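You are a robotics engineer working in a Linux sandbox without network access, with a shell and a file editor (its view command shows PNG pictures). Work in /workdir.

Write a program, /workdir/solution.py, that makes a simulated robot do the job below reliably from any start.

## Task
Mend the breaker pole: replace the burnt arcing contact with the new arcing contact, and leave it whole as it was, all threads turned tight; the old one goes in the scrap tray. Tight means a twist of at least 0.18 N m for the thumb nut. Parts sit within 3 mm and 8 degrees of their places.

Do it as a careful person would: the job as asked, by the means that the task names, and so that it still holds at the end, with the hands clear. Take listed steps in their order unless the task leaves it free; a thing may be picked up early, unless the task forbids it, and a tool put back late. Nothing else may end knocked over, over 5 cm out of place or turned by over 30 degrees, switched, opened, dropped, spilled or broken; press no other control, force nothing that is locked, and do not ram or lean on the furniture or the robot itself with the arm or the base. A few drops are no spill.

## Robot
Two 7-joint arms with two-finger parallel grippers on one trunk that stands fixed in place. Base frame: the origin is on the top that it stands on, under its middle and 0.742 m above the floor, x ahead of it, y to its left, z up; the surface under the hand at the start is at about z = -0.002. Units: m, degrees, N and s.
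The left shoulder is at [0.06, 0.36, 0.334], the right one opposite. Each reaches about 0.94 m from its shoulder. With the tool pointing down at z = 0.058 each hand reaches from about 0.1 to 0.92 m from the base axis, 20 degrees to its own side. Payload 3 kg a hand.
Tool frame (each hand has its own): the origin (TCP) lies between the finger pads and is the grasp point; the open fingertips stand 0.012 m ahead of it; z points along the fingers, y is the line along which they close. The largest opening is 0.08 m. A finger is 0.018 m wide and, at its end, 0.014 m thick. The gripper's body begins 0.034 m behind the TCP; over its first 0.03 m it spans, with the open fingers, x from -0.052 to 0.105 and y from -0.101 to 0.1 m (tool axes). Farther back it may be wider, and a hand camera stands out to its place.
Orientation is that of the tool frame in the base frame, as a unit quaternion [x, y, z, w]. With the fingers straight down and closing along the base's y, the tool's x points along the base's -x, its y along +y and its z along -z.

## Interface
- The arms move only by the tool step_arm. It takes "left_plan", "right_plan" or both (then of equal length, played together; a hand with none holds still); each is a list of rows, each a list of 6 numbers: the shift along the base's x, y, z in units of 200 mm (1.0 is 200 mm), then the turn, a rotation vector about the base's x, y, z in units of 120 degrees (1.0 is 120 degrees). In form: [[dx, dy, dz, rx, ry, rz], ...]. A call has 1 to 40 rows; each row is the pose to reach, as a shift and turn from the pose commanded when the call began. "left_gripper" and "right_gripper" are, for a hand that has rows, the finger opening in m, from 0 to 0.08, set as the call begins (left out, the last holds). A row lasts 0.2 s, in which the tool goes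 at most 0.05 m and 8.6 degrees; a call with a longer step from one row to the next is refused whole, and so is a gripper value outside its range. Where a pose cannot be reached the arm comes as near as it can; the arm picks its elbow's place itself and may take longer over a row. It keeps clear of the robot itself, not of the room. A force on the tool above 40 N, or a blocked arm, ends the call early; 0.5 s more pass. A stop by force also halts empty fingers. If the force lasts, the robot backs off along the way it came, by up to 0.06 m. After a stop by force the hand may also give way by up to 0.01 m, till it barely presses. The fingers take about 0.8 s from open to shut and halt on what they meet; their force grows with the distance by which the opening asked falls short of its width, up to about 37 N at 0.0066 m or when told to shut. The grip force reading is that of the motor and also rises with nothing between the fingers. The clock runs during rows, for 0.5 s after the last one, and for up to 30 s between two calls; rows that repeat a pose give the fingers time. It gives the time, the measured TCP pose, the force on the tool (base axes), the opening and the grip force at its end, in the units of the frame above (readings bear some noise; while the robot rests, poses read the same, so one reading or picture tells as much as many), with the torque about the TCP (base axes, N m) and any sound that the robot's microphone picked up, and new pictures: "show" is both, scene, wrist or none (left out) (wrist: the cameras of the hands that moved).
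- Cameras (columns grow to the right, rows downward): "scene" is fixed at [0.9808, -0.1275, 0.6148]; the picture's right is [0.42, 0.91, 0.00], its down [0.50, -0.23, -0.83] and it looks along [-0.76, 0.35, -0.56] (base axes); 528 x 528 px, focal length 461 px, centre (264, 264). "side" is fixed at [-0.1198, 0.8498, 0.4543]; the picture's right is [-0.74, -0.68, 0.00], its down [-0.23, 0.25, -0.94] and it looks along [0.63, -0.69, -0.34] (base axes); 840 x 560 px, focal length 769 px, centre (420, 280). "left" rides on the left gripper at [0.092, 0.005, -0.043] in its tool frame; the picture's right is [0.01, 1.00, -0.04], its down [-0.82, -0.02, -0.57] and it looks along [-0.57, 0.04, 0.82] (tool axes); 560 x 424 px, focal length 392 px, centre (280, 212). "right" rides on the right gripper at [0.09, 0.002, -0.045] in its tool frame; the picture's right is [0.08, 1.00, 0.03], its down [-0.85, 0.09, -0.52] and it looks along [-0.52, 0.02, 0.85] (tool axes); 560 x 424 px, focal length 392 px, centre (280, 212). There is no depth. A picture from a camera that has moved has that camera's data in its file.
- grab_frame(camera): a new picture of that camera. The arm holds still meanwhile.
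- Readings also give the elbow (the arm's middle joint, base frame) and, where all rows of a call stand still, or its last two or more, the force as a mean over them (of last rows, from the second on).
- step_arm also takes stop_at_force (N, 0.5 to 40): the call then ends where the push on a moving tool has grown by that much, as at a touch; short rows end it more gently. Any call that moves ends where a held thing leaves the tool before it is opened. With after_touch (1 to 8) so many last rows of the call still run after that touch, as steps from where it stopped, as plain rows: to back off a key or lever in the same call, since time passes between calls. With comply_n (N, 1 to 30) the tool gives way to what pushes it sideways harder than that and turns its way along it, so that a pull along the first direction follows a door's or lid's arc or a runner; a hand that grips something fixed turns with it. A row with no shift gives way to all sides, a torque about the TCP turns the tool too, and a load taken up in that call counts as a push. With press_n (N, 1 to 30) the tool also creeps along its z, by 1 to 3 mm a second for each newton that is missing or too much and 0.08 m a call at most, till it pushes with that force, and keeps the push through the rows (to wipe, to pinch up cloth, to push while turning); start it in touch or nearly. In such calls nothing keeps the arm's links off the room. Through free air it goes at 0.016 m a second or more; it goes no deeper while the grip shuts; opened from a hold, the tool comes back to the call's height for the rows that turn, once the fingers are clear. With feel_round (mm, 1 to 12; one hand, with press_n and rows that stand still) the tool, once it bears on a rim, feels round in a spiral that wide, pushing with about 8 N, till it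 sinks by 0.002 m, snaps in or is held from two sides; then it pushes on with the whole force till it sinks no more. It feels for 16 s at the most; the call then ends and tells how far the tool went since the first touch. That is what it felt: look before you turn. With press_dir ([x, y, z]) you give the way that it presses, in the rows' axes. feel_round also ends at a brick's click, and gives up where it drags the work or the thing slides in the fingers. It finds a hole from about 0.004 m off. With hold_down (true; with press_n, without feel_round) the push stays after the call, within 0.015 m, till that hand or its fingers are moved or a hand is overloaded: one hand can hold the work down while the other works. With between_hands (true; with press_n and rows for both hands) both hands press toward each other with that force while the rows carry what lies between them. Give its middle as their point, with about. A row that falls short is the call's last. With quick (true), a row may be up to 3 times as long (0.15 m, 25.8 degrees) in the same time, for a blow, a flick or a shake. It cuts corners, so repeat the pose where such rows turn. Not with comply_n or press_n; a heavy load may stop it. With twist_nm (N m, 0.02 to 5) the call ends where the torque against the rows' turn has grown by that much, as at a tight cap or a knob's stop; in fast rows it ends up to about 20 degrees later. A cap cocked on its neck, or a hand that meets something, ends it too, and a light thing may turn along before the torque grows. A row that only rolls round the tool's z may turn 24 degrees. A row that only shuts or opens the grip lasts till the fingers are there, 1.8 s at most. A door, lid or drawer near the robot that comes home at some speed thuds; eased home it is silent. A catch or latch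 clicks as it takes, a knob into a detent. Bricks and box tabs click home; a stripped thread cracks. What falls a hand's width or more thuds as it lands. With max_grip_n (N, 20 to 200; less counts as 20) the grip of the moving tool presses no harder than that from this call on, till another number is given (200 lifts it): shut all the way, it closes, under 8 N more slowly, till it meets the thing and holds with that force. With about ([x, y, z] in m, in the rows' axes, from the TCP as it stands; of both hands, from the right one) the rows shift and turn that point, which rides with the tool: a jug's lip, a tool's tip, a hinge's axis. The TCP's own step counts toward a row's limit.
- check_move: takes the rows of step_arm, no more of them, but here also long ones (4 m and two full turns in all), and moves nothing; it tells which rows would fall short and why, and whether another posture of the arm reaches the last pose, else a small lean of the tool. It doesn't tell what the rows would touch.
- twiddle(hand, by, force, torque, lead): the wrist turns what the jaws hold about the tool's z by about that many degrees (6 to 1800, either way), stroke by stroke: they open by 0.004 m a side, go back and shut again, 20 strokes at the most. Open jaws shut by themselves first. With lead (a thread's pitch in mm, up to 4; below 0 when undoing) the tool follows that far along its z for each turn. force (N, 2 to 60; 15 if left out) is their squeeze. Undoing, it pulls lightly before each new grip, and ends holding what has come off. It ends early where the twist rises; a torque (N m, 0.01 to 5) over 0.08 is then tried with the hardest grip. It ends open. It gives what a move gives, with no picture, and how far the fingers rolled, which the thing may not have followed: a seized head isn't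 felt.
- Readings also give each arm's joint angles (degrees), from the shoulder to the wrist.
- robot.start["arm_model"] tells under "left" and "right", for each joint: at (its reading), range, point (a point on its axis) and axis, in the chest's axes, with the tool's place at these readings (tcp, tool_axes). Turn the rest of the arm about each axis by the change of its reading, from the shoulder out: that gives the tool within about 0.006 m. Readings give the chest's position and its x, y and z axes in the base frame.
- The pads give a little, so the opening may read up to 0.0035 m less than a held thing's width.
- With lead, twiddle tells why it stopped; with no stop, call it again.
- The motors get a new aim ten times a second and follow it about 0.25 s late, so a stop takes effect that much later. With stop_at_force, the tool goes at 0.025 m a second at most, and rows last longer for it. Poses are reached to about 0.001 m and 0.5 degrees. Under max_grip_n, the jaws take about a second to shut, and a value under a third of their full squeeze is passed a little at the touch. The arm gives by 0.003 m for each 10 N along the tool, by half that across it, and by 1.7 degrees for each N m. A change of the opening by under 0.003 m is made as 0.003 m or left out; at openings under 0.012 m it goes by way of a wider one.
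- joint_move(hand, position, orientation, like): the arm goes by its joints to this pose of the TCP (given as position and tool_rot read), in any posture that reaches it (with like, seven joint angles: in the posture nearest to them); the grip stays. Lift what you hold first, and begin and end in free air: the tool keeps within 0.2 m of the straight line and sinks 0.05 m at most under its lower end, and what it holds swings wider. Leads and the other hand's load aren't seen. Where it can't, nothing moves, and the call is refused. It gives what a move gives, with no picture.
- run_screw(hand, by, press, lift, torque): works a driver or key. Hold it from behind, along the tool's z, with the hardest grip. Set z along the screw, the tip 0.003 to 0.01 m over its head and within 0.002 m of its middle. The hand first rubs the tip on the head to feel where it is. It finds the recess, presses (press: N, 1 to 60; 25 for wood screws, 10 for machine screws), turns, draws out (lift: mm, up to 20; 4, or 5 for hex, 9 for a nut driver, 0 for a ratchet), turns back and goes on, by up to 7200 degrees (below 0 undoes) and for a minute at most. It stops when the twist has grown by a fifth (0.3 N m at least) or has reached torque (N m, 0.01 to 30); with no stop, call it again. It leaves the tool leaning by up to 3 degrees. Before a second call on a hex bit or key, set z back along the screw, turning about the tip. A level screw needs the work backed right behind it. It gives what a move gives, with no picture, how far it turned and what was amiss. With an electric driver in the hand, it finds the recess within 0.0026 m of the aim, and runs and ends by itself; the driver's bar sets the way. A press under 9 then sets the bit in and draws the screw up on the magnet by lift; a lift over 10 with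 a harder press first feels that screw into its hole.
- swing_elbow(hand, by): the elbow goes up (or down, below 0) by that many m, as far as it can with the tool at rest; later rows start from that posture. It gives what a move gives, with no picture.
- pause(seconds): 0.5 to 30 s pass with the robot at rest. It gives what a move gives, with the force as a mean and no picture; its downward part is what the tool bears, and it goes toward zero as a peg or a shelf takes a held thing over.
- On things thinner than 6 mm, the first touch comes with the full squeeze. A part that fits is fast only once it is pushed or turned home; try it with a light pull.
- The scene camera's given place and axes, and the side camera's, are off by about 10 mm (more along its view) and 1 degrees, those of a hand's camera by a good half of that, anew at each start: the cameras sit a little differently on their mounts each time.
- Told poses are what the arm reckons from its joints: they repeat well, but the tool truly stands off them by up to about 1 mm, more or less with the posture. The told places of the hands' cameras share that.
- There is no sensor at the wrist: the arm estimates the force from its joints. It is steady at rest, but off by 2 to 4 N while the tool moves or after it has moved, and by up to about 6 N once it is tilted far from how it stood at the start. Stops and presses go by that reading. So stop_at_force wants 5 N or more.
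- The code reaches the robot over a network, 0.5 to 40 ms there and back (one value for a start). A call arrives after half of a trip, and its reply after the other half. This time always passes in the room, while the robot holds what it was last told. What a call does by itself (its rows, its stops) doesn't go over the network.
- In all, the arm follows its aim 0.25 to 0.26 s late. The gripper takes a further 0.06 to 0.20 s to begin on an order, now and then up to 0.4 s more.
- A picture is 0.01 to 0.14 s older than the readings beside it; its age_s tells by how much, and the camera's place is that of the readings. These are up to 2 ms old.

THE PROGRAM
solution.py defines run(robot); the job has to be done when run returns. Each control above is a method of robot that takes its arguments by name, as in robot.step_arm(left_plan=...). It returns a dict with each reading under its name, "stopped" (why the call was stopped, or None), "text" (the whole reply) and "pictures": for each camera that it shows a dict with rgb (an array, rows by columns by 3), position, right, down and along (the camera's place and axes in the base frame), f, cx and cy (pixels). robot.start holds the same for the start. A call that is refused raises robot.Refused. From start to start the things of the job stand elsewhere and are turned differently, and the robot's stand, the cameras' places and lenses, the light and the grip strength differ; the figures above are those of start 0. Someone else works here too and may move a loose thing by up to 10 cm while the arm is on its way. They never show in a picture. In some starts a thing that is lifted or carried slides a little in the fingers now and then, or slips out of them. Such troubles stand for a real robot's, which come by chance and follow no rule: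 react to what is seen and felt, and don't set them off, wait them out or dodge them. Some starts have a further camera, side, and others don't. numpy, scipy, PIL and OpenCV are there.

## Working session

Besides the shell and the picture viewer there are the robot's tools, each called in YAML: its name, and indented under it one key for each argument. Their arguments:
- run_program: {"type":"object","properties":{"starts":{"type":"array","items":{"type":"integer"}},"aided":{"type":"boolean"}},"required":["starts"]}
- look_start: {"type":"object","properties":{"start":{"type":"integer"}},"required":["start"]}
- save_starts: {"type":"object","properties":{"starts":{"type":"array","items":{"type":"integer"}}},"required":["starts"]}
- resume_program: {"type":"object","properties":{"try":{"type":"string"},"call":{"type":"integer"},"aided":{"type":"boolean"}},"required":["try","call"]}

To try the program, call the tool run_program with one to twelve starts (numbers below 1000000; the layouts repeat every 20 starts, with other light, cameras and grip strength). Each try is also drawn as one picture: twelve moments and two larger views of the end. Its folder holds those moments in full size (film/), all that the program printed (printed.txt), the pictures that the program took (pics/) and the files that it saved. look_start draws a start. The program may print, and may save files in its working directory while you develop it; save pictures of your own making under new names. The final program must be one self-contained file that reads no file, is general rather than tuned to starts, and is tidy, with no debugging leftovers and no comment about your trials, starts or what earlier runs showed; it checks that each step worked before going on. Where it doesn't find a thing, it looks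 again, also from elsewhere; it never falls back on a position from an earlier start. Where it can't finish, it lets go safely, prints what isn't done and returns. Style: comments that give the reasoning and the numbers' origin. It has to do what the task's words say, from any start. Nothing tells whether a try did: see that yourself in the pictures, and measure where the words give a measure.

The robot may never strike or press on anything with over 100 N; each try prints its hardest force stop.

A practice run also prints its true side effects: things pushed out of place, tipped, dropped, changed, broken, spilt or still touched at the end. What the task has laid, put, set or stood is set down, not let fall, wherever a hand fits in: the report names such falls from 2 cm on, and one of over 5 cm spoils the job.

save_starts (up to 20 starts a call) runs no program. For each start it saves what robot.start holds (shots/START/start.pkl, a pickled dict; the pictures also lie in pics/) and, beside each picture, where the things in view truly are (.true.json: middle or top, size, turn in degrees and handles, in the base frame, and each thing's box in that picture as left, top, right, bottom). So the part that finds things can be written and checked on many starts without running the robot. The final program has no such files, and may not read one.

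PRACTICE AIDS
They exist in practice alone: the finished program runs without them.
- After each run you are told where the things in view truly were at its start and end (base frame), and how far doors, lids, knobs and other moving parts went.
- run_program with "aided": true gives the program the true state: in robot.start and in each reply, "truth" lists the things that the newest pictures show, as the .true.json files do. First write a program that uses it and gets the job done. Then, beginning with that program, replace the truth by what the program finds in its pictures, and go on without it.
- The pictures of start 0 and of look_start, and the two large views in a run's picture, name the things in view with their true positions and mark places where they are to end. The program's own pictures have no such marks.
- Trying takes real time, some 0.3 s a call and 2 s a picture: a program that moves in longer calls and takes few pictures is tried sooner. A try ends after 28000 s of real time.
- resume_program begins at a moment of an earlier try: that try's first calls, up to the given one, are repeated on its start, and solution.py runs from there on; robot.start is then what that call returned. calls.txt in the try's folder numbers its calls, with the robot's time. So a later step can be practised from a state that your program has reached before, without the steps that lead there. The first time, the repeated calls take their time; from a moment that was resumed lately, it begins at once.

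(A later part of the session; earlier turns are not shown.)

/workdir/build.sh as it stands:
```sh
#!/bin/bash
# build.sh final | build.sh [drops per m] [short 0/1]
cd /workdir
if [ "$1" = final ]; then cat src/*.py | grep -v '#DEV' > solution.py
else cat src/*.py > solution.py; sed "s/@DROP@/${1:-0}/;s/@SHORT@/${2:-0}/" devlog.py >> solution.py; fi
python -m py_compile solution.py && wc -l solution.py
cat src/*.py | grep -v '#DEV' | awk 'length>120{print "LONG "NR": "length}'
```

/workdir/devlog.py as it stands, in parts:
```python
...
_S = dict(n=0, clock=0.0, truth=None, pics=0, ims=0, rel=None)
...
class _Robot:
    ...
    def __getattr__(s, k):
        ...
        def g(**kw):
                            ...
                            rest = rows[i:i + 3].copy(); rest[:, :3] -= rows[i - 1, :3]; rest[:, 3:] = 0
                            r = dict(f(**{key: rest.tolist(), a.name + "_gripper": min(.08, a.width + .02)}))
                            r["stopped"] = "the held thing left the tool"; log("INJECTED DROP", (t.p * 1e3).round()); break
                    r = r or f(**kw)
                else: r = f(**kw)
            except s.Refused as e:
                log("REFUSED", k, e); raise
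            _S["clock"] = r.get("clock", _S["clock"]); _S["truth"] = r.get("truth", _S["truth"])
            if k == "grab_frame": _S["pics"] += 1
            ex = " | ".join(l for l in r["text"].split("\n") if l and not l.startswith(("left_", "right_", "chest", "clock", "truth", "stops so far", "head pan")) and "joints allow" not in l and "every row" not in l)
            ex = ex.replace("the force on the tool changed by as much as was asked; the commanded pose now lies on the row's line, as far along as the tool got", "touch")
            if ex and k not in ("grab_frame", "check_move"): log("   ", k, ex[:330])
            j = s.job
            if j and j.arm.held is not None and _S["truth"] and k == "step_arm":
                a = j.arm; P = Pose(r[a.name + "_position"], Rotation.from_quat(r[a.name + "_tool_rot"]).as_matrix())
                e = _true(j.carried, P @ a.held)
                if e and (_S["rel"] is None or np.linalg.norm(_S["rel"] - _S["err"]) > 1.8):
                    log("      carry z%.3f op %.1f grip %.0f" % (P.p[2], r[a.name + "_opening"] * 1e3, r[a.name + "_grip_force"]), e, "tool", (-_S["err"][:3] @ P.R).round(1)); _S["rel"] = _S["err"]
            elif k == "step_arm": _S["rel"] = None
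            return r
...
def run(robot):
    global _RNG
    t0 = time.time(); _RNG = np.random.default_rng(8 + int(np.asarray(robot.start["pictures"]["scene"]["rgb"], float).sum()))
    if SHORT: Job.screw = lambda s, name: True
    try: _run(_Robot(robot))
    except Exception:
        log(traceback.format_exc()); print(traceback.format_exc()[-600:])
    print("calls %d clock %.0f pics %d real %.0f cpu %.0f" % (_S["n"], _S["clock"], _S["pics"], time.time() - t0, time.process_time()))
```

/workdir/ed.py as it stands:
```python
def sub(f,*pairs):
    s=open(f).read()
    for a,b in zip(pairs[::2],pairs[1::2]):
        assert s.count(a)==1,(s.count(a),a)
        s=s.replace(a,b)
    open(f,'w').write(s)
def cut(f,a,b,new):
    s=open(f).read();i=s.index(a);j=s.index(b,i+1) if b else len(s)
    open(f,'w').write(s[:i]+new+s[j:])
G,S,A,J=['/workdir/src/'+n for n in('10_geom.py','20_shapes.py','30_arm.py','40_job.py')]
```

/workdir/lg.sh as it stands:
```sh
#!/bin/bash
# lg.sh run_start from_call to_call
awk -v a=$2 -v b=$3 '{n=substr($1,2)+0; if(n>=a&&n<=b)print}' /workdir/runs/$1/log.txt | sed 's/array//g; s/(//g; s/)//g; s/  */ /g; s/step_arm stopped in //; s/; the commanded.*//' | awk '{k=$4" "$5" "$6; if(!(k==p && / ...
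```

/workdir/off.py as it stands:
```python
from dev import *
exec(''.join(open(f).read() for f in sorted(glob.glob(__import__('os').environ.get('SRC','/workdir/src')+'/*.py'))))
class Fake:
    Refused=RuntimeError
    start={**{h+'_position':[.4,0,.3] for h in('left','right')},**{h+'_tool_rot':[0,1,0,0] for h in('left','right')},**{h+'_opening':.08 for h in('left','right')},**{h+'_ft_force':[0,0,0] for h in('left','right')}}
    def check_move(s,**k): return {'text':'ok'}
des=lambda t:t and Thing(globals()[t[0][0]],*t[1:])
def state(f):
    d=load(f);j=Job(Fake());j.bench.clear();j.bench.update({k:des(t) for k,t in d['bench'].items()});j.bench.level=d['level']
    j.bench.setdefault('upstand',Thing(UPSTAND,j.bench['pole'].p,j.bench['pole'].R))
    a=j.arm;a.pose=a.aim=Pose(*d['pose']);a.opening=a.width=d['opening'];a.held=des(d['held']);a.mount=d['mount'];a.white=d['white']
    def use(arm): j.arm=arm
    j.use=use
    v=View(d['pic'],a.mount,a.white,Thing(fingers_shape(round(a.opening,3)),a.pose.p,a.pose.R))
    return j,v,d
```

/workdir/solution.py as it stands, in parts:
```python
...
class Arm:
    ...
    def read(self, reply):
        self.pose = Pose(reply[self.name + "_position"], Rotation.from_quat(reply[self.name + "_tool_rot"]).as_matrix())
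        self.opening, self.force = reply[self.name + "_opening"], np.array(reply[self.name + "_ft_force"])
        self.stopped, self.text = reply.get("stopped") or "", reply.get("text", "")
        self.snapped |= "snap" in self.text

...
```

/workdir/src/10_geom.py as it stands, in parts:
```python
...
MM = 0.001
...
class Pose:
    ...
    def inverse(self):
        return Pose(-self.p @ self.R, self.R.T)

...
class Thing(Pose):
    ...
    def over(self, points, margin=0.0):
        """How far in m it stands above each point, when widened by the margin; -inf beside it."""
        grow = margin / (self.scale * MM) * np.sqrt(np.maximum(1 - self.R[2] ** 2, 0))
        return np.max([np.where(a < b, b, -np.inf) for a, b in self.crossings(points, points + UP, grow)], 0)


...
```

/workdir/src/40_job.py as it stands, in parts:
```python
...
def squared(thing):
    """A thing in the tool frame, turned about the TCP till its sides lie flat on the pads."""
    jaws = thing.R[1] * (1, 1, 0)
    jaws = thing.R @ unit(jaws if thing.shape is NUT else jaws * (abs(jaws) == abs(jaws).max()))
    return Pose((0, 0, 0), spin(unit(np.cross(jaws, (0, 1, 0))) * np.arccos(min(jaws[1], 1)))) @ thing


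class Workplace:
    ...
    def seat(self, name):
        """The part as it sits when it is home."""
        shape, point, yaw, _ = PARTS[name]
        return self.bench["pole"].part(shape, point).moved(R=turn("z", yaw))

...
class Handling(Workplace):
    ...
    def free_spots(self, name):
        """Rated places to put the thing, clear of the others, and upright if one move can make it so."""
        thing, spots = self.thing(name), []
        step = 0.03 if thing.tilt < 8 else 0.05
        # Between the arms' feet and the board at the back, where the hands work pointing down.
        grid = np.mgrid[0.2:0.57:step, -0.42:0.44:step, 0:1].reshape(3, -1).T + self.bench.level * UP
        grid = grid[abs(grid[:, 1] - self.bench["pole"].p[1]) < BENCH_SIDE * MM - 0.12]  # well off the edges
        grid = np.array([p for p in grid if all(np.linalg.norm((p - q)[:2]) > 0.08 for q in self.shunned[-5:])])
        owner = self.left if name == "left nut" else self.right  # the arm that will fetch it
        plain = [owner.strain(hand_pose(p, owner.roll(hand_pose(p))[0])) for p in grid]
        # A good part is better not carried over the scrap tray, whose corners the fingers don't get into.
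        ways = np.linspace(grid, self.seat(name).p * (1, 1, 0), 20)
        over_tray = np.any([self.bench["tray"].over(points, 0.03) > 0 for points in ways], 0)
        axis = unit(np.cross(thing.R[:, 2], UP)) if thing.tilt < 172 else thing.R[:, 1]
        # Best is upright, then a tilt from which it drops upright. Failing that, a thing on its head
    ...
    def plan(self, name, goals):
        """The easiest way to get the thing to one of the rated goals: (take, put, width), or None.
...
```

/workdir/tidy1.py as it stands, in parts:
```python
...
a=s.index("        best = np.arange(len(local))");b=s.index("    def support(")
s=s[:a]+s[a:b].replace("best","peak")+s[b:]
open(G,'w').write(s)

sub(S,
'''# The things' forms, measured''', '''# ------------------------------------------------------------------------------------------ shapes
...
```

```bash
cd /workdir && cat > e2.py <<'E'
from ed import *
sub(J,'BENCH_SIDE * MM - 0.12]  # well off the edges','BENCH_SIDE * MM - 0.16]  # the wrist stays over it')
sub('/workdir/devlog.py','''            if k == "grab_frame": _S["pics"] += 1
''','''            if k == "grab_frame": _S["pics"] += 1
            for h in ("left", "right"):
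                if h + "_elbow" in r:
                    e = r[h + "_elbow"]; _S["er"] = min(_S.get("er", (9, 0)), (round(float(np.hypot(e[0], e[1])), 3), _S["n"])); _S["ez"] = min(_S.get("ez", (9, 0)), (round(float(e[2]), 3), _S["n"]))
''','''    print("calls %d''','''    print("elbow", _S.get("er"), _S.get("ez"), end=" ")
    print("calls %d''')
E
python e2.py; cat > t23.py <<'E'
from off import *
for r in sorted(glob.glob('runs/032_*')):
    j,v,d=state(r+'/01_left_nut.pkl') if glob.glob(r+'/01_left_nut.pkl') else state(sorted(glob.glob(r+'/0*_left_nut.pkl'))[0]); t0=time.time()
    print(r[5:],'pole',(j.bench['pole'].p[:2]*1e3).round(),'tray',(j.bench['tray'].p[:2]*1e3).round(),end=': ')
    for n in ("left nut","right nut","hood","keeper"):
        w=j.plan(n,j.free_spots(n)); x=w[1]@squared(w[0].inverse@j.bench[n]); j.bench[n]=x
        print(j.arm.name[0],(x.p[:2]*1e3).round(),'T' if (j.bench['tray'].over(np.linspace(x.p,j.seat(n).p*(1,1,0),20),0.01)>0).any() else '',end=' ')
    print([bool(j.plan(n,[(0,j.seat(n))])) for n in ("keeper",)], '%.0fs'%(time.time()-t0))
E
(python t23.py > o1.txt 2>&1 &) ; timeout 500 python t7.py 1 hood keeper "right nut" "new contact"; sleep 20; cat o1.txt
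```

```text
new c [295. 230.] 96: r 20/19>96(350,430) l 20/61>14(300,330) SEAT 4s
hood [237. 171.] 90: r 0/61>28(450,-370) SEAT 4s
hood [247. 139.] 90: r 0/61>28(499,-370) SEAT 4s
hood [271. 189.] 180: r 0/0>180(200,130) l 46/25>108(199,-120) l 19/42>28(399,-369) SEAT 11s
hood [237. 148.] 180: r 0/0>180(200,-69) l 46/25>108(249,-170) l 19/42>28(400,-370) SEAT 11s
keepe [461. 208.] 90: NONE ['leaflet'] 2s
keepe [462. -23.] 90: l 35/26>28(300,-119) SEAT 3s
keepe [423.  10.] 90: NONE ['pole', 'leaflet'] 2s
keepe [250.  32.] 90: l 35/27>28(250,-69) SEAT 3s
right [425.  -4.] 40: l 18/22>20(200,-19) SEAT 12s
right [260.  17.] 40: r 27/16>0(200,-69) SEAT 5s
right [318.  47.] 90: l 35/53>20(199,-19) SEAT 5s
right [423. 100.] 90: NONE ['pole'] 5s
right [445. 107.] 180: NONE ['pole', 'leaflet'] 8s
right [467.  -5.] 180: NONE ['leaflet'] 9s
new c [286. 236.] 96: r 20/19>96(350,429) l 20/62>14(300,330) SEAT 4s
new c [368. 232.] 96: l 20/62>14(299,330) SEAT 2s
new c [483. -36.] 98: r 20/20>98(500,-370) r 0/0>98(400,-369) r 20/63>14(200,-70) SEAT 8s
new c [265.  22.] 98: l 0/0>98(200,-69) l 20/63>14(300,330) SEAT 4s
032_start55 pole [383. -13.] tray [ 387. -280.]: l [200. -30.]  r [350. 270.]  r [ 560. -330.]  r [260.  30.]  [True] 10s
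032_start56 pole [371. 181.] tray [327.   6.]: l [410. 390.]  r [230. 150.]  r [ 560. -300.]  r [470. -30.]  [True] 10s
032_start58 pole [364.  86.] tray [ 404. -172.]: l [200. -90.]  r [320. 330.]  r [ 560. -150.]  r [260. -30.]  [True] 10s
032_start59 pole [308. -16.] tray [ 357. -276.]: l [410. 300.]  r [320. 240.]  r [200. -30.]  r [200. 120.]  [True] 10s
032_start60 pole [341. 145.] tray [ 371. -114.]: l [410. 390.]  r [200.  90.]  r [230. -60.]  r [470.   0.]  [True] 9s
032_start61 pole [270.  -1.] tray [ 335. -281.]: l [410. 300.]  r [ 380. -150.]  r [ 560. -390.]  r [290. 300.]  [True] 9s
032_start62 pole [270. -42.] tray [ 277. -294.]: l [410. 300.]  r [290. 270.]  r [200. 120.]  r [ 470. -420.]  [True] 9s
032_start63 pole [358.  11.] tray [ 346. -266.]: l [530. 270.]  r [200. -30.]  r [230. 120.]  r [410. 240.]  [True] 10s
032_start64 pole [370.  65.] tray [ 440. -186.]: l [200.   0.]  r [320. 270.]  r [290. -90.]  r [260.  60.]  [True] 10s
032_start65 pole [338.  21.] tray [ 328. -251.]: l [440. 420.]  r [ 500. -300.]  r [200.  30.]  r [ 530. -420.]  [True] 9s
032_start66 pole [260.   9.] tray [ 293. -251.]: l [530. 420.]  r [ 470. -240.]  r [290. 330.]  r [ 530. -300.]  [True] 9s
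032_start67 pole [298. -19.] tray [ 351. -282.]: l [410. 420.]  r [ 500. -240.]  r [380. 210.]  r [ 560. -360.]  [True] 10s
```

```bash
cd /workdir && ./build.sh 0.9 1
```

```text
1797 solution.py
```

run_program:
  starts: [0,2,4,5,6,7,8,9,11,12,14,16]
  aided: true

```text
start 0: the program ran to its end; ended at 1787 s after 1179 calls; force stops 1, the hardest at 40 N; side effects: none; picture: runs/034_start0/film.png
truly, at the start (base frame, m): arcing contact middle [0.266, 0.347, 0.022], turned 10.0 degrees; arc hood middle [0.341, 0.145, 0.079], turned -88.0 degrees; thumb nut middle [0.339, 0.212, 0.062], turned -88.0 degrees; thumb nut middle [0.344, 0.077, 0.062], turned -88.0 degrees; pole scrap top [0.372, -0.115, 0.002], turned -105.0 degrees; leaflet middle [0.625, 0.045, 0.124], turned -80.0 degrees; scrap tray middle [0.372, -0.115, 0.013], turned -105.0 degrees
truly, at the end (base frame, m): arcing contact middle [0.341, 0.145, 0.057], turned -88.0 degrees; arc hood middle [0.341, 0.145, 0.079], turned -88.0 degrees; thumb nut middle [0.339, 0.212, 0.068], turned 131.0 degrees; thumb nut middle [0.344, 0.077, 0.068], turned -40.0 degrees; burnt arcing contact middle [0.371, -0.114, 0.025], turned -105.0 degrees; pole scrap top [0.372, -0.115, 0.002], turned -105.0 degrees
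elbow (0.075, 861) (0.32, 733) calls 1179 clock 1787 pics 125 real 2174 cpu 161

start 2: the program ran to its end; ended at 1296 s after 832 calls; force stops 1, the hardest at 40 N; side effects: none; picture: runs/034_start2/film.png
truly, at the start (base frame, m): arcing contact middle [0.327, 0.151, 0.013], turned 95.0 degrees; arc hood middle [0.269, -0.043, 0.069], turned -96.0 degrees; thumb nut middle [0.276, 0.023, 0.053], turned -5.0 degrees; thumb nut middle [0.263, -0.108, 0.054], turned -124.0 degrees; pole scrap top [0.275, -0.296, -0.006], turned -92.0 degrees; leaflet middle [0.537, -0.103, 0.13], turned -102.0 degrees
truly, at the end (base frame, m): arcing contact middle [0.27, -0.043, 0.048], turned 84.0 degrees; arc hood middle [0.269, -0.043, 0.069], turned -96.0 degrees; thumb nut middle [0.276, 0.023, 0.058], turned 54.0 degrees; thumb nut middle [0.263, -0.108, 0.058], turned 7.0 degrees; burnt arcing contact middle [0.287, -0.297, 0.017], turned -92.0 degrees; pole scrap top [0.275, -0.296, -0.006], turned -92.0 degrees
elbow (0.095, 431) (0.408, 751) calls 832 clock 1296 pics 89 real 1641 cpu 114

start 4: the program ran to its end; ended at 1059 s after 691 calls; force stops 0; side effects: none; picture: runs/034_start4/film.png
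truly, at the start (base frame, m): arcing contact middle [0.209, 0.163, 0.015], turned -78.0 degrees; arc hood middle [0.37, 0.065, 0.074], turned -85.0 degrees; thumb nut middle [0.364, 0.133, 0.059], turned -176.0 degrees; thumb nut middle [0.376, -0.004, 0.057], turned -85.0 degrees; pole scrap top [0.442, -0.185, -0.005], turned -98.0 degrees; leaflet middle [0.569, 0.179, 0.118], turned -66.0 degrees; scrap tray middle [0.442, -0.185, 0.007], turned -98.0 degrees
truly, at the end (base frame, m): arcing contact middle [0.37, 0.064, 0.052], turned -85.0 degrees; arc hood middle [0.37, 0.065, 0.074], turned -85.0 degrees; thumb nut middle [0.364, 0.133, 0.063], turned -84.0 degrees; thumb nut middle [0.376, -0.004, 0.063], turned -37.0 degrees; burnt arcing contact middle [0.446, -0.185, 0.002], turned -98.0 degrees; pole scrap top [0.442, -0.185, -0.005], turned -98.0 degrees
elbow (0.216, 473) (0.463, 341) calls 691 clock 1059 pics 70 real 1320 cpu 91

start 5: the program ran to its end; ended at 842 s after 537 calls; force stops 0; side effects: none; picture: runs/034_start5/film.png
truly, at the start (base frame, m): arcing contact middle [0.344, 0.299, 0.02], turned 63.0 degrees; arc hood middle [0.337, 0.021, 0.078], turned -93.0 degrees; thumb nut middle [0.341, 0.089, 0.062], turned -15.0 degrees; thumb nut middle [0.334, -0.047, 0.061], turned 67.0 degrees; pole scrap top [0.327, -0.252, 0.0], turned -109.0 degrees; leaflet middle [0.588, 0.045, 0.123], turned -96.0 degrees; scrap tray middle [0.327, -0.252, 0.012], turned -109.0 degrees
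truly, at the end (base frame, m): arcing contact middle [0.337, 0.021, 0.056], turned 87.0 degrees; arc hood middle [0.337, 0.022, 0.078], turned -93.0 degrees; thumb nut middle [0.341, 0.089, 0.066], turned -45.0 degrees; thumb nut middle [0.334, -0.047, 0.066], turned -27.0 degrees; burnt arcing contact middle [0.328, -0.252, 0.024], turned -110.0 degrees; pole scrap top [0.327, -0.252, 0.0], turned -109.0 degrees
elbow (0.221, 531) (0.45, 346) calls 537 clock 842 pics 53 real 1061 cpu 59

start 6: the program ran to its end; ended at 965 s after 608 calls; force stops 0; side effects: none; picture: runs/034_start6/film.png
truly, at the start (base frame, m): arcing contact middle [0.359, 0.158, 0.016], turned -137.0 degrees; arc hood middle [0.261, 0.009, 0.076], turned -94.0 degrees; thumb nut middle [0.265, 0.079, 0.059], turned 45.0 degrees; thumb nut middle [0.256, -0.062, 0.059], turned 104.0 degrees; pole scrap top [0.293, -0.25, -0.005], turned -105.0 degrees; leaflet middle [0.493, 0.076, 0.124], turned -93.0 degrees; scrap tray middle [0.293, -0.25, 0.007], turned -105.0 degrees
truly, at the end (base frame, m): arcing contact middle [0.26, 0.008, 0.054], turned 86.0 degrees; arc hood middle [0.26, 0.009, 0.076], turned -94.0 degrees; thumb nut middle [0.265, 0.079, 0.065], turned 56.0 degrees; thumb nut middle [0.256, -0.062, 0.065], turned 38.0 degrees; burnt arcing contact middle [0.293, -0.25, 0.02], turned -105.0 degrees; pole scrap top [0.293, -0.25, -0.005], turned -105.0 degrees
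elbow (0.22, 458) (0.387, 392) calls 608 clock 965 pics 57 real 1190 cpu 67

start 7: the program ran to its end; ended at 1123 s after 691 calls; force stops 0; side effects: none; picture: runs/034_start7/film.png
truly, at the start (base frame, m): arcing contact middle [0.236, 0.318, 0.017], turned 118.0 degrees; arc hood middle [0.298, -0.019, 0.074], turned -88.0 degrees; thumb nut middle [0.296, 0.048, 0.058], turned -88.0 degrees; thumb nut middle [0.301, -0.087, 0.058], turned -135.0 degrees; pole scrap top [0.353, -0.281, -0.003], turned -100.0 degrees; leaflet middle [0.554, 0.059, 0.12], turned -104.0 degrees; scrap tray middle [0.353, -0.281, 0.008], turned -100.0 degrees
truly, at the end (base frame, m): arcing contact middle [0.299, -0.02, 0.053], turned 92.0 degrees; arc hood middle [0.298, -0.018, 0.074], turned -88.0 degrees; thumb nut middle [0.296, 0.048, 0.063], turned 161.0 degrees; thumb nut middle [0.301, -0.087, 0.063], turned 109.0 degrees; burnt arcing contact middle [0.351, -0.282, 0.021], turned -97.0 degrees; pole scrap top [0.353, -0.281, -0.003], turned -100.0 degrees
elbow (0.072, 525) (0.429, 528) calls 691 clock 1123 pics 69 real 1400 cpu 113

start 8: the program ran to its end; ended at 1247 s after 808 calls; force stops 0; side effects: none; picture: runs/034_start8/film.png
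truly, at the start (base frame, m): arcing contact middle [0.331, 0.168, 0.023], turned 102.0 degrees; arc hood middle [0.363, -0.014, 0.084], turned -95.0 degrees; thumb nut middle [0.369, 0.057, 0.066], turned -95.0 degrees; thumb nut middle [0.357, -0.085, 0.067], turned 114.0 degrees; pole scrap top [0.352, -0.288, 0.002], turned -83.0 degrees; leaflet middle [0.631, -0.055, 0.137], turned -107.0 degrees; scrap tray middle [0.352, -0.288, 0.013], turned -83.0 degrees
truly, at the end (base frame, m): arcing contact middle [0.363, -0.015, 0.061], turned 86.0 degrees; arc hood middle [0.363, -0.014, 0.084], turned 85.0 degrees; thumb nut middle [0.369, 0.057, 0.074], turned 69.0 degrees; thumb nut middle [0.357, -0.085, 0.074], turned 52.0 degrees; burnt arcing contact middle [0.329, -0.296, 0.013], turned -173.0 degrees; pole scrap top [0.345, -0.291, 0.002], turned -80.0 degrees
elbow (0.203, 500) (0.44, 389) calls 808 clock 1247 pics 74 real 1596 cpu 95

start 9: the program ran to its end; ended at 1176 s after 722 calls; force stops 0; side effects: none; picture: runs/034_start9/film.png
truly, at the start (base frame, m): arcing contact middle [0.273, 0.198, 0.024], turned 60.0 degrees; arc hood middle [0.311, 0.066, 0.085], turned -84.0 degrees; thumb nut middle [0.303, 0.138, 0.067], turned -84.0 degrees; thumb nut middle [0.319, -0.005, 0.067], turned -84.0 degrees; pole scrap top [0.364, -0.225, 0.002], turned -74.0 degrees; leaflet middle [0.568, 0.024, 0.136], turned -88.0 degrees
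truly, at the end (base frame, m): arcing contact middle [0.311, 0.067, 0.062], turned 96.0 degrees; arc hood middle [0.31, 0.067, 0.085], turned -84.0 degrees; thumb nut middle [0.303, 0.138, 0.073], turned 84.0 degrees; thumb nut middle [0.319, -0.005, 0.073], turned 153.0 degrees; burnt arcing contact middle [0.376, -0.222, 0.028], turned -74.0 degrees; pole scrap top [0.364, -0.225, 0.002], turned -74.0 degrees
elbow (0.073, 717) (0.419, 575) calls 722 clock 1176 pics 76 real 1460 cpu 115

start 11: the program ran to its end; ended at 1063 s after 700 calls; force stops 0; side effects: none; picture: runs/034_start11/film.png
truly, at the start (base frame, m): arcing contact middle [0.297, 0.087, 0.017], turned -149.0 degrees; arc hood middle [0.357, -0.043, 0.075], turned -89.0 degrees; thumb nut middle [0.356, 0.024, 0.059], turned 75.0 degrees; thumb nut middle [0.358, -0.111, 0.059], turned 103.0 degrees; pole scrap top [0.403, -0.287, -0.003], turned -78.0 degrees; leaflet middle [0.603, 0.095, 0.129], turned -83.0 degrees; scrap tray middle [0.403, -0.287, 0.008], turned -78.0 degrees
truly, at the end (base frame, m): arcing contact middle [0.357, -0.043, 0.053], turned -89.0 degrees; arc hood middle [0.357, -0.042, 0.075], turned -89.0 degrees; thumb nut middle [0.356, 0.024, 0.064], turned 144.0 degrees; thumb nut middle [0.358, -0.111, 0.064], turned -105.0 degrees; burnt arcing contact middle [0.403, -0.285, 0.021], turned -78.0 degrees; pole scrap top [0.403, -0.287, -0.003], turned -78.0 degrees
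elbow (0.142, 575) (0.468, 694) calls 700 clock 1063 pics 69 real 1315 cpu 85

start 12: the program ran to its end; ended at 1622 s after 1031 calls; force stops 1, the hardest at 40 N; side effects: none; picture: runs/034_start12/film.png
truly, at the start (base frame, m): arcing contact middle [0.34, 0.353, 0.02], turned -152.0 degrees; arc hood middle [0.372, 0.161, 0.076], turned -86.0 degrees; thumb nut middle [0.367, 0.227, 0.06], turned -86.0 degrees; thumb nut middle [0.377, 0.096, 0.061], turned -59.0 degrees; pole scrap top [0.429, -0.113, 0.001], turned -67.0 degrees; scrap tray middle [0.429, -0.113, 0.012], turned -67.0 degrees; leaflet middle [0.627, 0.249, 0.13], turned -73.0 degrees
truly, at the end (base frame, m): arcing contact middle [0.372, 0.162, 0.055], turned 94.0 degrees; arc hood middle [0.372, 0.162, 0.076], turned -86.0 degrees; thumb nut middle [0.367, 0.227, 0.065], turned 100.0 degrees; thumb nut middle [0.377, 0.096, 0.065], turned 94.0 degrees; burnt arcing contact middle [0.423, -0.115, 0.024], turned -106.0 degrees; pole scrap top [0.429, -0.113, 0.001], turned -67.0 degrees
elbow (0.107, 696) (0.395, 369) calls 1031 clock 1622 pics 109 real 1996 cpu 217

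start 14: the program ran to its end; ended at 1227 s after 817 calls; force stops 0; side effects: none; picture: runs/034_start14/film.png
truly, at the start (base frame, m): arcing contact middle [0.23, 0.137, 0.019], turned -32.0 degrees; arc hood middle [0.321, -0.059, 0.073], turned -94.0 degrees; thumb nut middle [0.325, 0.005, 0.057], turned -94.0 degrees; thumb nut middle [0.317, -0.122, 0.057], turned -94.0 degrees; pole scrap top [0.337, -0.306, 0.0], turned -89.0 degrees; leaflet middle [0.54, 0.012, 0.128], turned -81.0 degrees; scrap tray middle [0.337, -0.306, 0.012], turned -89.0 degrees
truly, at the end (base frame, m): arcing contact middle [0.322, -0.059, 0.053], turned -94.0 degrees; arc hood middle [0.321, -0.059, 0.073], turned -94.0 degrees; thumb nut middle [0.325, 0.005, 0.063], turned 7.0 degrees; thumb nut middle [0.317, -0.122, 0.063], turned -5.0 degrees; burnt arcing contact middle [0.349, -0.285, 0.023], turned -89.0 degrees; pole scrap top [0.337, -0.306, 0.0], turned -89.0 degrees
elbow (0.092, 706) (0.449, 677) calls 817 clock 1228 pics 77 real 1594 cpu 97

start 16: the program ran to its end; ended at 959 s after 639 calls; force stops 0; side effects: none; picture: runs/034_start16/film.png
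truly, at the start (base frame, m): arcing contact middle [0.467, 0.236, 0.015], turned 161.0 degrees; arc hood middle [0.37, 0.181, 0.074], turned -85.0 degrees; thumb nut middle [0.364, 0.249, 0.058], turned -53.0 degrees; thumb nut middle [0.376, 0.113, 0.057], turned 157.0 degrees; pole scrap top [0.33, 0.016, -0.005], turned -35.0 degrees; leaflet middle [0.64, 0.146, 0.13], turned -91.0 degrees; scrap tray middle [0.33, 0.016, 0.006], turned -35.0 degrees
truly, at the end (base frame, m): arcing contact middle [0.37, 0.181, 0.052], turned 95.0 degrees; arc hood middle [0.369, 0.181, 0.074], turned -85.0 degrees; thumb nut middle [0.364, 0.249, 0.062], turned -37.0 degrees; thumb nut middle [0.376, 0.113, 0.062], turned -7.0 degrees; burnt arcing contact middle [0.33, 0.012, 0.019], turned -87.0 degrees; pole scrap top [0.33, 0.016, -0.005], turned -35.0 degrees
elbow (0.191, 309) (0.457, 344) calls 639 clock 959 pics 68 real 1176 cpu 59
```

```bash
cd /workdir && cp -r src v/src_034; for r in runs/034_*; do echo "$r drops $(grep -c INJECTED $r/log.txt) slips $(grep -c '!! Slip' $r/log.txt) drag $(grep -c ' drag' $r/log.txt) $(grep '!! Mishap' $r/log.txt | sed 's/.*Mishap//' | sort | uniq -c | tr '\n' ';' | tr -s ' ') $(grep -c leant $r/log.txt)"; done; ./lg.sh 034_start0 850 866 150; echo; ./lg.sh 034_start7 515 530 150; echo; ./lg.sh 034_start9 705 722 150; echo; ./lg.sh 034_start2 420 436 150; echo;  ./lg.sh 034_start14 696 710 150
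```

```text
runs/034_start0 drops 7 slips 7 drag 0  1 a move was refused: row 1 steps farther than a row can; nothing moved; 1 something was in the fingers' way; 1 the fingers didn't close on it; 0
runs/034_start11 drops 6 slips 6 drag 0  0
runs/034_start12 drops 5 slips 9 drag 0  1 it isn't where it was; 0
runs/034_start14 drops 3 slips 2 drag 0  1 the right arm didn't get across; 1 the tray is out of this arm's reach; 0
runs/034_start16 drops 5 slips 5 drag 0  0
runs/034_start2 drops 2 slips 3 drag 0  0
runs/034_start4 drops 4 slips 5 drag 0  0
runs/034_start5 drops 2 slips 2 drag 0  0
runs/034_start6 drops 4 slips 4 drag 0  0
runs/034_start7 drops 4 slips 6 drag 0  1 it isn't where it was; 0
runs/034_start8 drops 4 slips 6 drag 0  0
runs/034_start9 drops 5 slips 6 drag 0  1 it isn't where it was; 0
[850 1321] carry z0.187 op 9.9 grip 37 ERR [-0.6 -0. 0.3] yaw -0.0 tilt 97 tool [-0.2 -0.6 0.2]
[851 1325] carry z0.116 op 9.9 grip 37 ERR [-0.1 -0. -0.3] yaw 0.0 tilt 46 tool [-0.1 0.1 -0.3]
[853 1325] INJECTED DROP [ 530. -270. 89.]
[853 1329] carry z0.116 op 29.6 grip 0 ERR [ 2.4 -60.8 81.3] yaw -0.2 tilt 0 tool [90.5 17.1 42.9]
[853 1329] !! Slip it slipped out of the fingers
[854 1330] >> hunt new contact
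[866 1348] step_arm left hand out of reach, approached as far as the arm can: row 17 row 17: joint 3 at its end 1 is at the shoulder; short by 0.005 m

[518 849] plan 1.1s keeper left 'take yaw -177 tilt 35', 'put', [299., -18., 67.], 2, 35, 0.016
[526 863] 35_keeper 1.00 [ 442.5, -208.8, -6.7], -176.9, 0 ERR [0.5 0.2 0.2] yaw 0.1 tilt 0

[708 1155] row 14 left hand: touch
[708 1155] insert [ 0.19 0.19 -0.2 ] 0.05
[711 1158] 61_left_nut 0.91 [302.6, 138.2, 64.4], -83.8, 0 ERR [-0.4 0.2 -0.1] yaw -77.8 tilt 0
[711 1158] home [0.01 0.1 6.04] True
[718 1166] 62_tray 1.00 [ 363.3, -227.1, -2.1], 15.4, 0 ERR [-0.7 -2.1 -1.7] yaw -0.6 tilt 0
[718 1166] 63_burnt_contact 0.88 [ 375.8, -221.9, 1.6], -166.5, 0 ERR [-0.2 0.1 -0.9] yaw -2.5 tilt 0
[718 1166] >> scrap burnt contact

[422 689] 24_keeper 0.89 [353.1, 184.8, -9.6], 150.9, 0 inspect
[422 689] inspect 4.0s True
[422 689] >> put_on keeper
[423 689] plan 1.1s keeper left 'take yaw -29 tilt 0', 'put', [270., -43., 54.], -6, 0, 0.016
[430 700] 27_keeper 1.00 [352.7, 184.8, -9.6], -29.0, 0 
[433 706] carry z0.089 op 37.7 grip 32 ERR [0. 0.3 0.5] yaw 0.1 tilt 180 tool [-0.1 -0.3 0.5]

[697 1046] 48_keeper 0.96 [304.3, 183.5, -3.8], 41.9, 0 ERR [ 0.3 -0.5 -0.2] yaw -0.1 tilt 0 inspect
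[697 1046] inspect 3.5s True
[697 1046] >> put_on keeper
[698 1046] plan 1.1s keeper right 'take yaw 132 tilt 0', 'put', [321., -59., 58.], 86, 0, 0.016
[705 1059] 51_keeper 1.00 [303.8, 183.7, -3.8], 42.2, 0 ERR [-0.2 -0.3 -0.2] yaw 0.2 tilt 0
```

View /workdir/runs/034_start7/film.png

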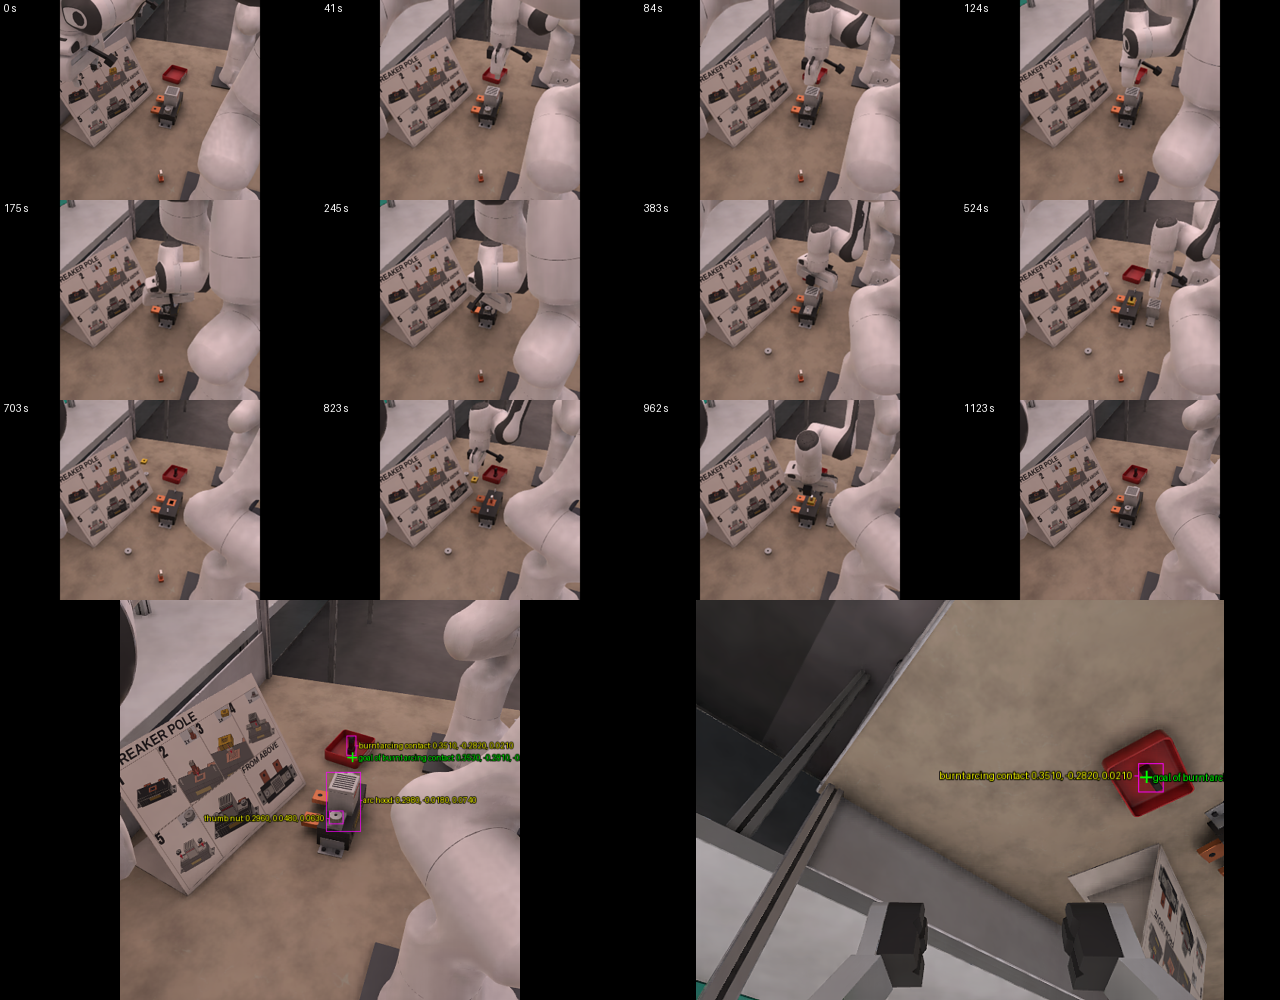

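```bash
cd /workdir && n=$(grep "move was refused" runs/034_start0/log.txt | head -1 | sed 's/^\[\([0-9]*\).*/\1/'); ./lg.sh 034_start0 $((n-10)) $((n+3)) 260; echo; n=$(grep "get across" runs/034_start14/log.txt | head -1 | sed 's/^\[\([0-9]*\).*/\1/'); ./lg.sh 034_start14 $((n-10)) $((n+3)) 260; echo; n=$(grep "arm's reach" runs/034_start14/log.txt | head -1 | sed 's/^\[\([0-9]*\).*/\1/'); ./lg.sh 034_start14 $((n-15)) $((n+3)) 200; grep -h "out of reach" runs/034_*/log.txt | wc -l
```

```text
[866 1348] step_arm left hand out of reach, approached as far as the arm can: row 17 row 17: joint 3 at its end 1 is at the shoulder; short by 0.005 m and 6.0 degrees
[867 1348] REFUSED step_arm row 1 steps farther than a row can; nothing moved
[867 1348] !! Mishap a move was refused: row 1 steps farther than a row can; nothing moved
[867 1348] >> hunt new contact

[636 958] 40_keeper 1.00 [213.2, 129.8, 10.3], 176.8, 90 ERR [ 0.7 0.2 -0.7] yaw -0.2 tilt 90 inspect
[636 958] inspect 3.2s True
[636 958] >> put_on keeper
[637 958] plan 0.8s keeper right 'take yaw -3 tilt 20', 'put', [301., 181., 14.], 42, 42, 0.016
[642 973] step_arm right hand out of reach, approached as far as the arm can: row 10 row 10: the arm would meet the robot's body; short by 0.002 m and 6.0 degrees
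[642 973] !! Mishap the right arm didn't get across
[642 973] >> hunt keeper

[450 700] plan 2.2s burnt contact left None
[450 700] !! Mishap the tray is out of this arm's reach
[451 700] plan 0.1s burnt contact left 'take yaw -3 tilt 0', 'put', [ 410., -180., 32.], -3, 0, 0.016
2
```

```bash
cd /workdir && ./build.sh final && cp solution.py v/final_035.py; grep -n -i "DEV\b\|note(\|log(\|print(\|open(\|truth\|trial\|earlier\|start " solution.py; python - <<'E'
import ast,builtins,re
src=open('/workdir/solution.py').read(); t=ast.parse(src)
names=[n.name for n in ast.walk(t) if isinstance(n,(ast.FunctionDef,ast.ClassDef))]
names+=[x.id for n in t.body if isinstance(n,ast.Assign) for tt in n.targets for x in ast.walk(tt) if isinstance(x,ast.Name)]
print('unused:',[n for n in set(names) if len(re.findall(r'\b'+n+r'\b',src))<2])
stored={x.id for x in ast.walk(t) if isinstance(x,ast.Name) and isinstance(x.ctx,ast.Store)}|{a.arg for a in ast.walk(t) if isinstance(a,ast.arg)}|set(names)|{(a.asname or a.name) for n in ast.walk(t) if isinstance(n,(ast.Import,ast.ImportFrom)) for a in n.names}|{n.name for n in ast.walk(t) if isinstance(n,ast.ExceptHandler)}
print('undefined:',{x.id for x in ast.walk(t) if isinstance(x,ast.Name)}-stored-set(dir(builtins)))
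for f in ast.walk(t):
    if isinstance(f,ast.FunctionDef):
        s={x.id for x in ast.walk(f) if isinstance(x,ast.Name) and isinstance(x.ctx,ast.Store)}|{a.arg for a in f.args.args}; l={x.id for x in ast.walk(f) if isinstance(x,ast.Name) and isinstance(x.ctx,ast.Load)}
        if s-l-{'_','self'}: print('unused local',f.name,s-l-{'_'})
attrs_s={x.attr for x in ast.walk(t) if isinstance(x,ast.Attribute) and isinstance(x.ctx,ast.Store)}; attrs_l={x.attr for x in ast.walk(t) if isinstance(x,ast.Attribute) and isinstance(x.ctx,ast.Load)}
print('attrs never read',attrs_s-attrs_l)
E
```

```text
1670 solution.py
202:        start = self.local(points)
203:        ray = self.local(ends) - start + 1e-9
209:                off, way = (start - (low + high) / 2)[:, :2], ray[:, :2]
254:        r, g, b = np.log(self.rgb + 5).transpose(2, 0, 1)
869:        """Poses from start to end, bent round the shoulder and turning the way that the wrist allows."""
884:        """The way from above the start to above the end, as low as is safe."""
988:        for arm in self.arms:  # the hands may start just behind the leaflet, whose top is below 0.3 m
1668:        print(f"Stopped: {trouble}. Not done:",
unused: ['__matmul__', 'run']
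undefined: set()
attrs never read set()
```

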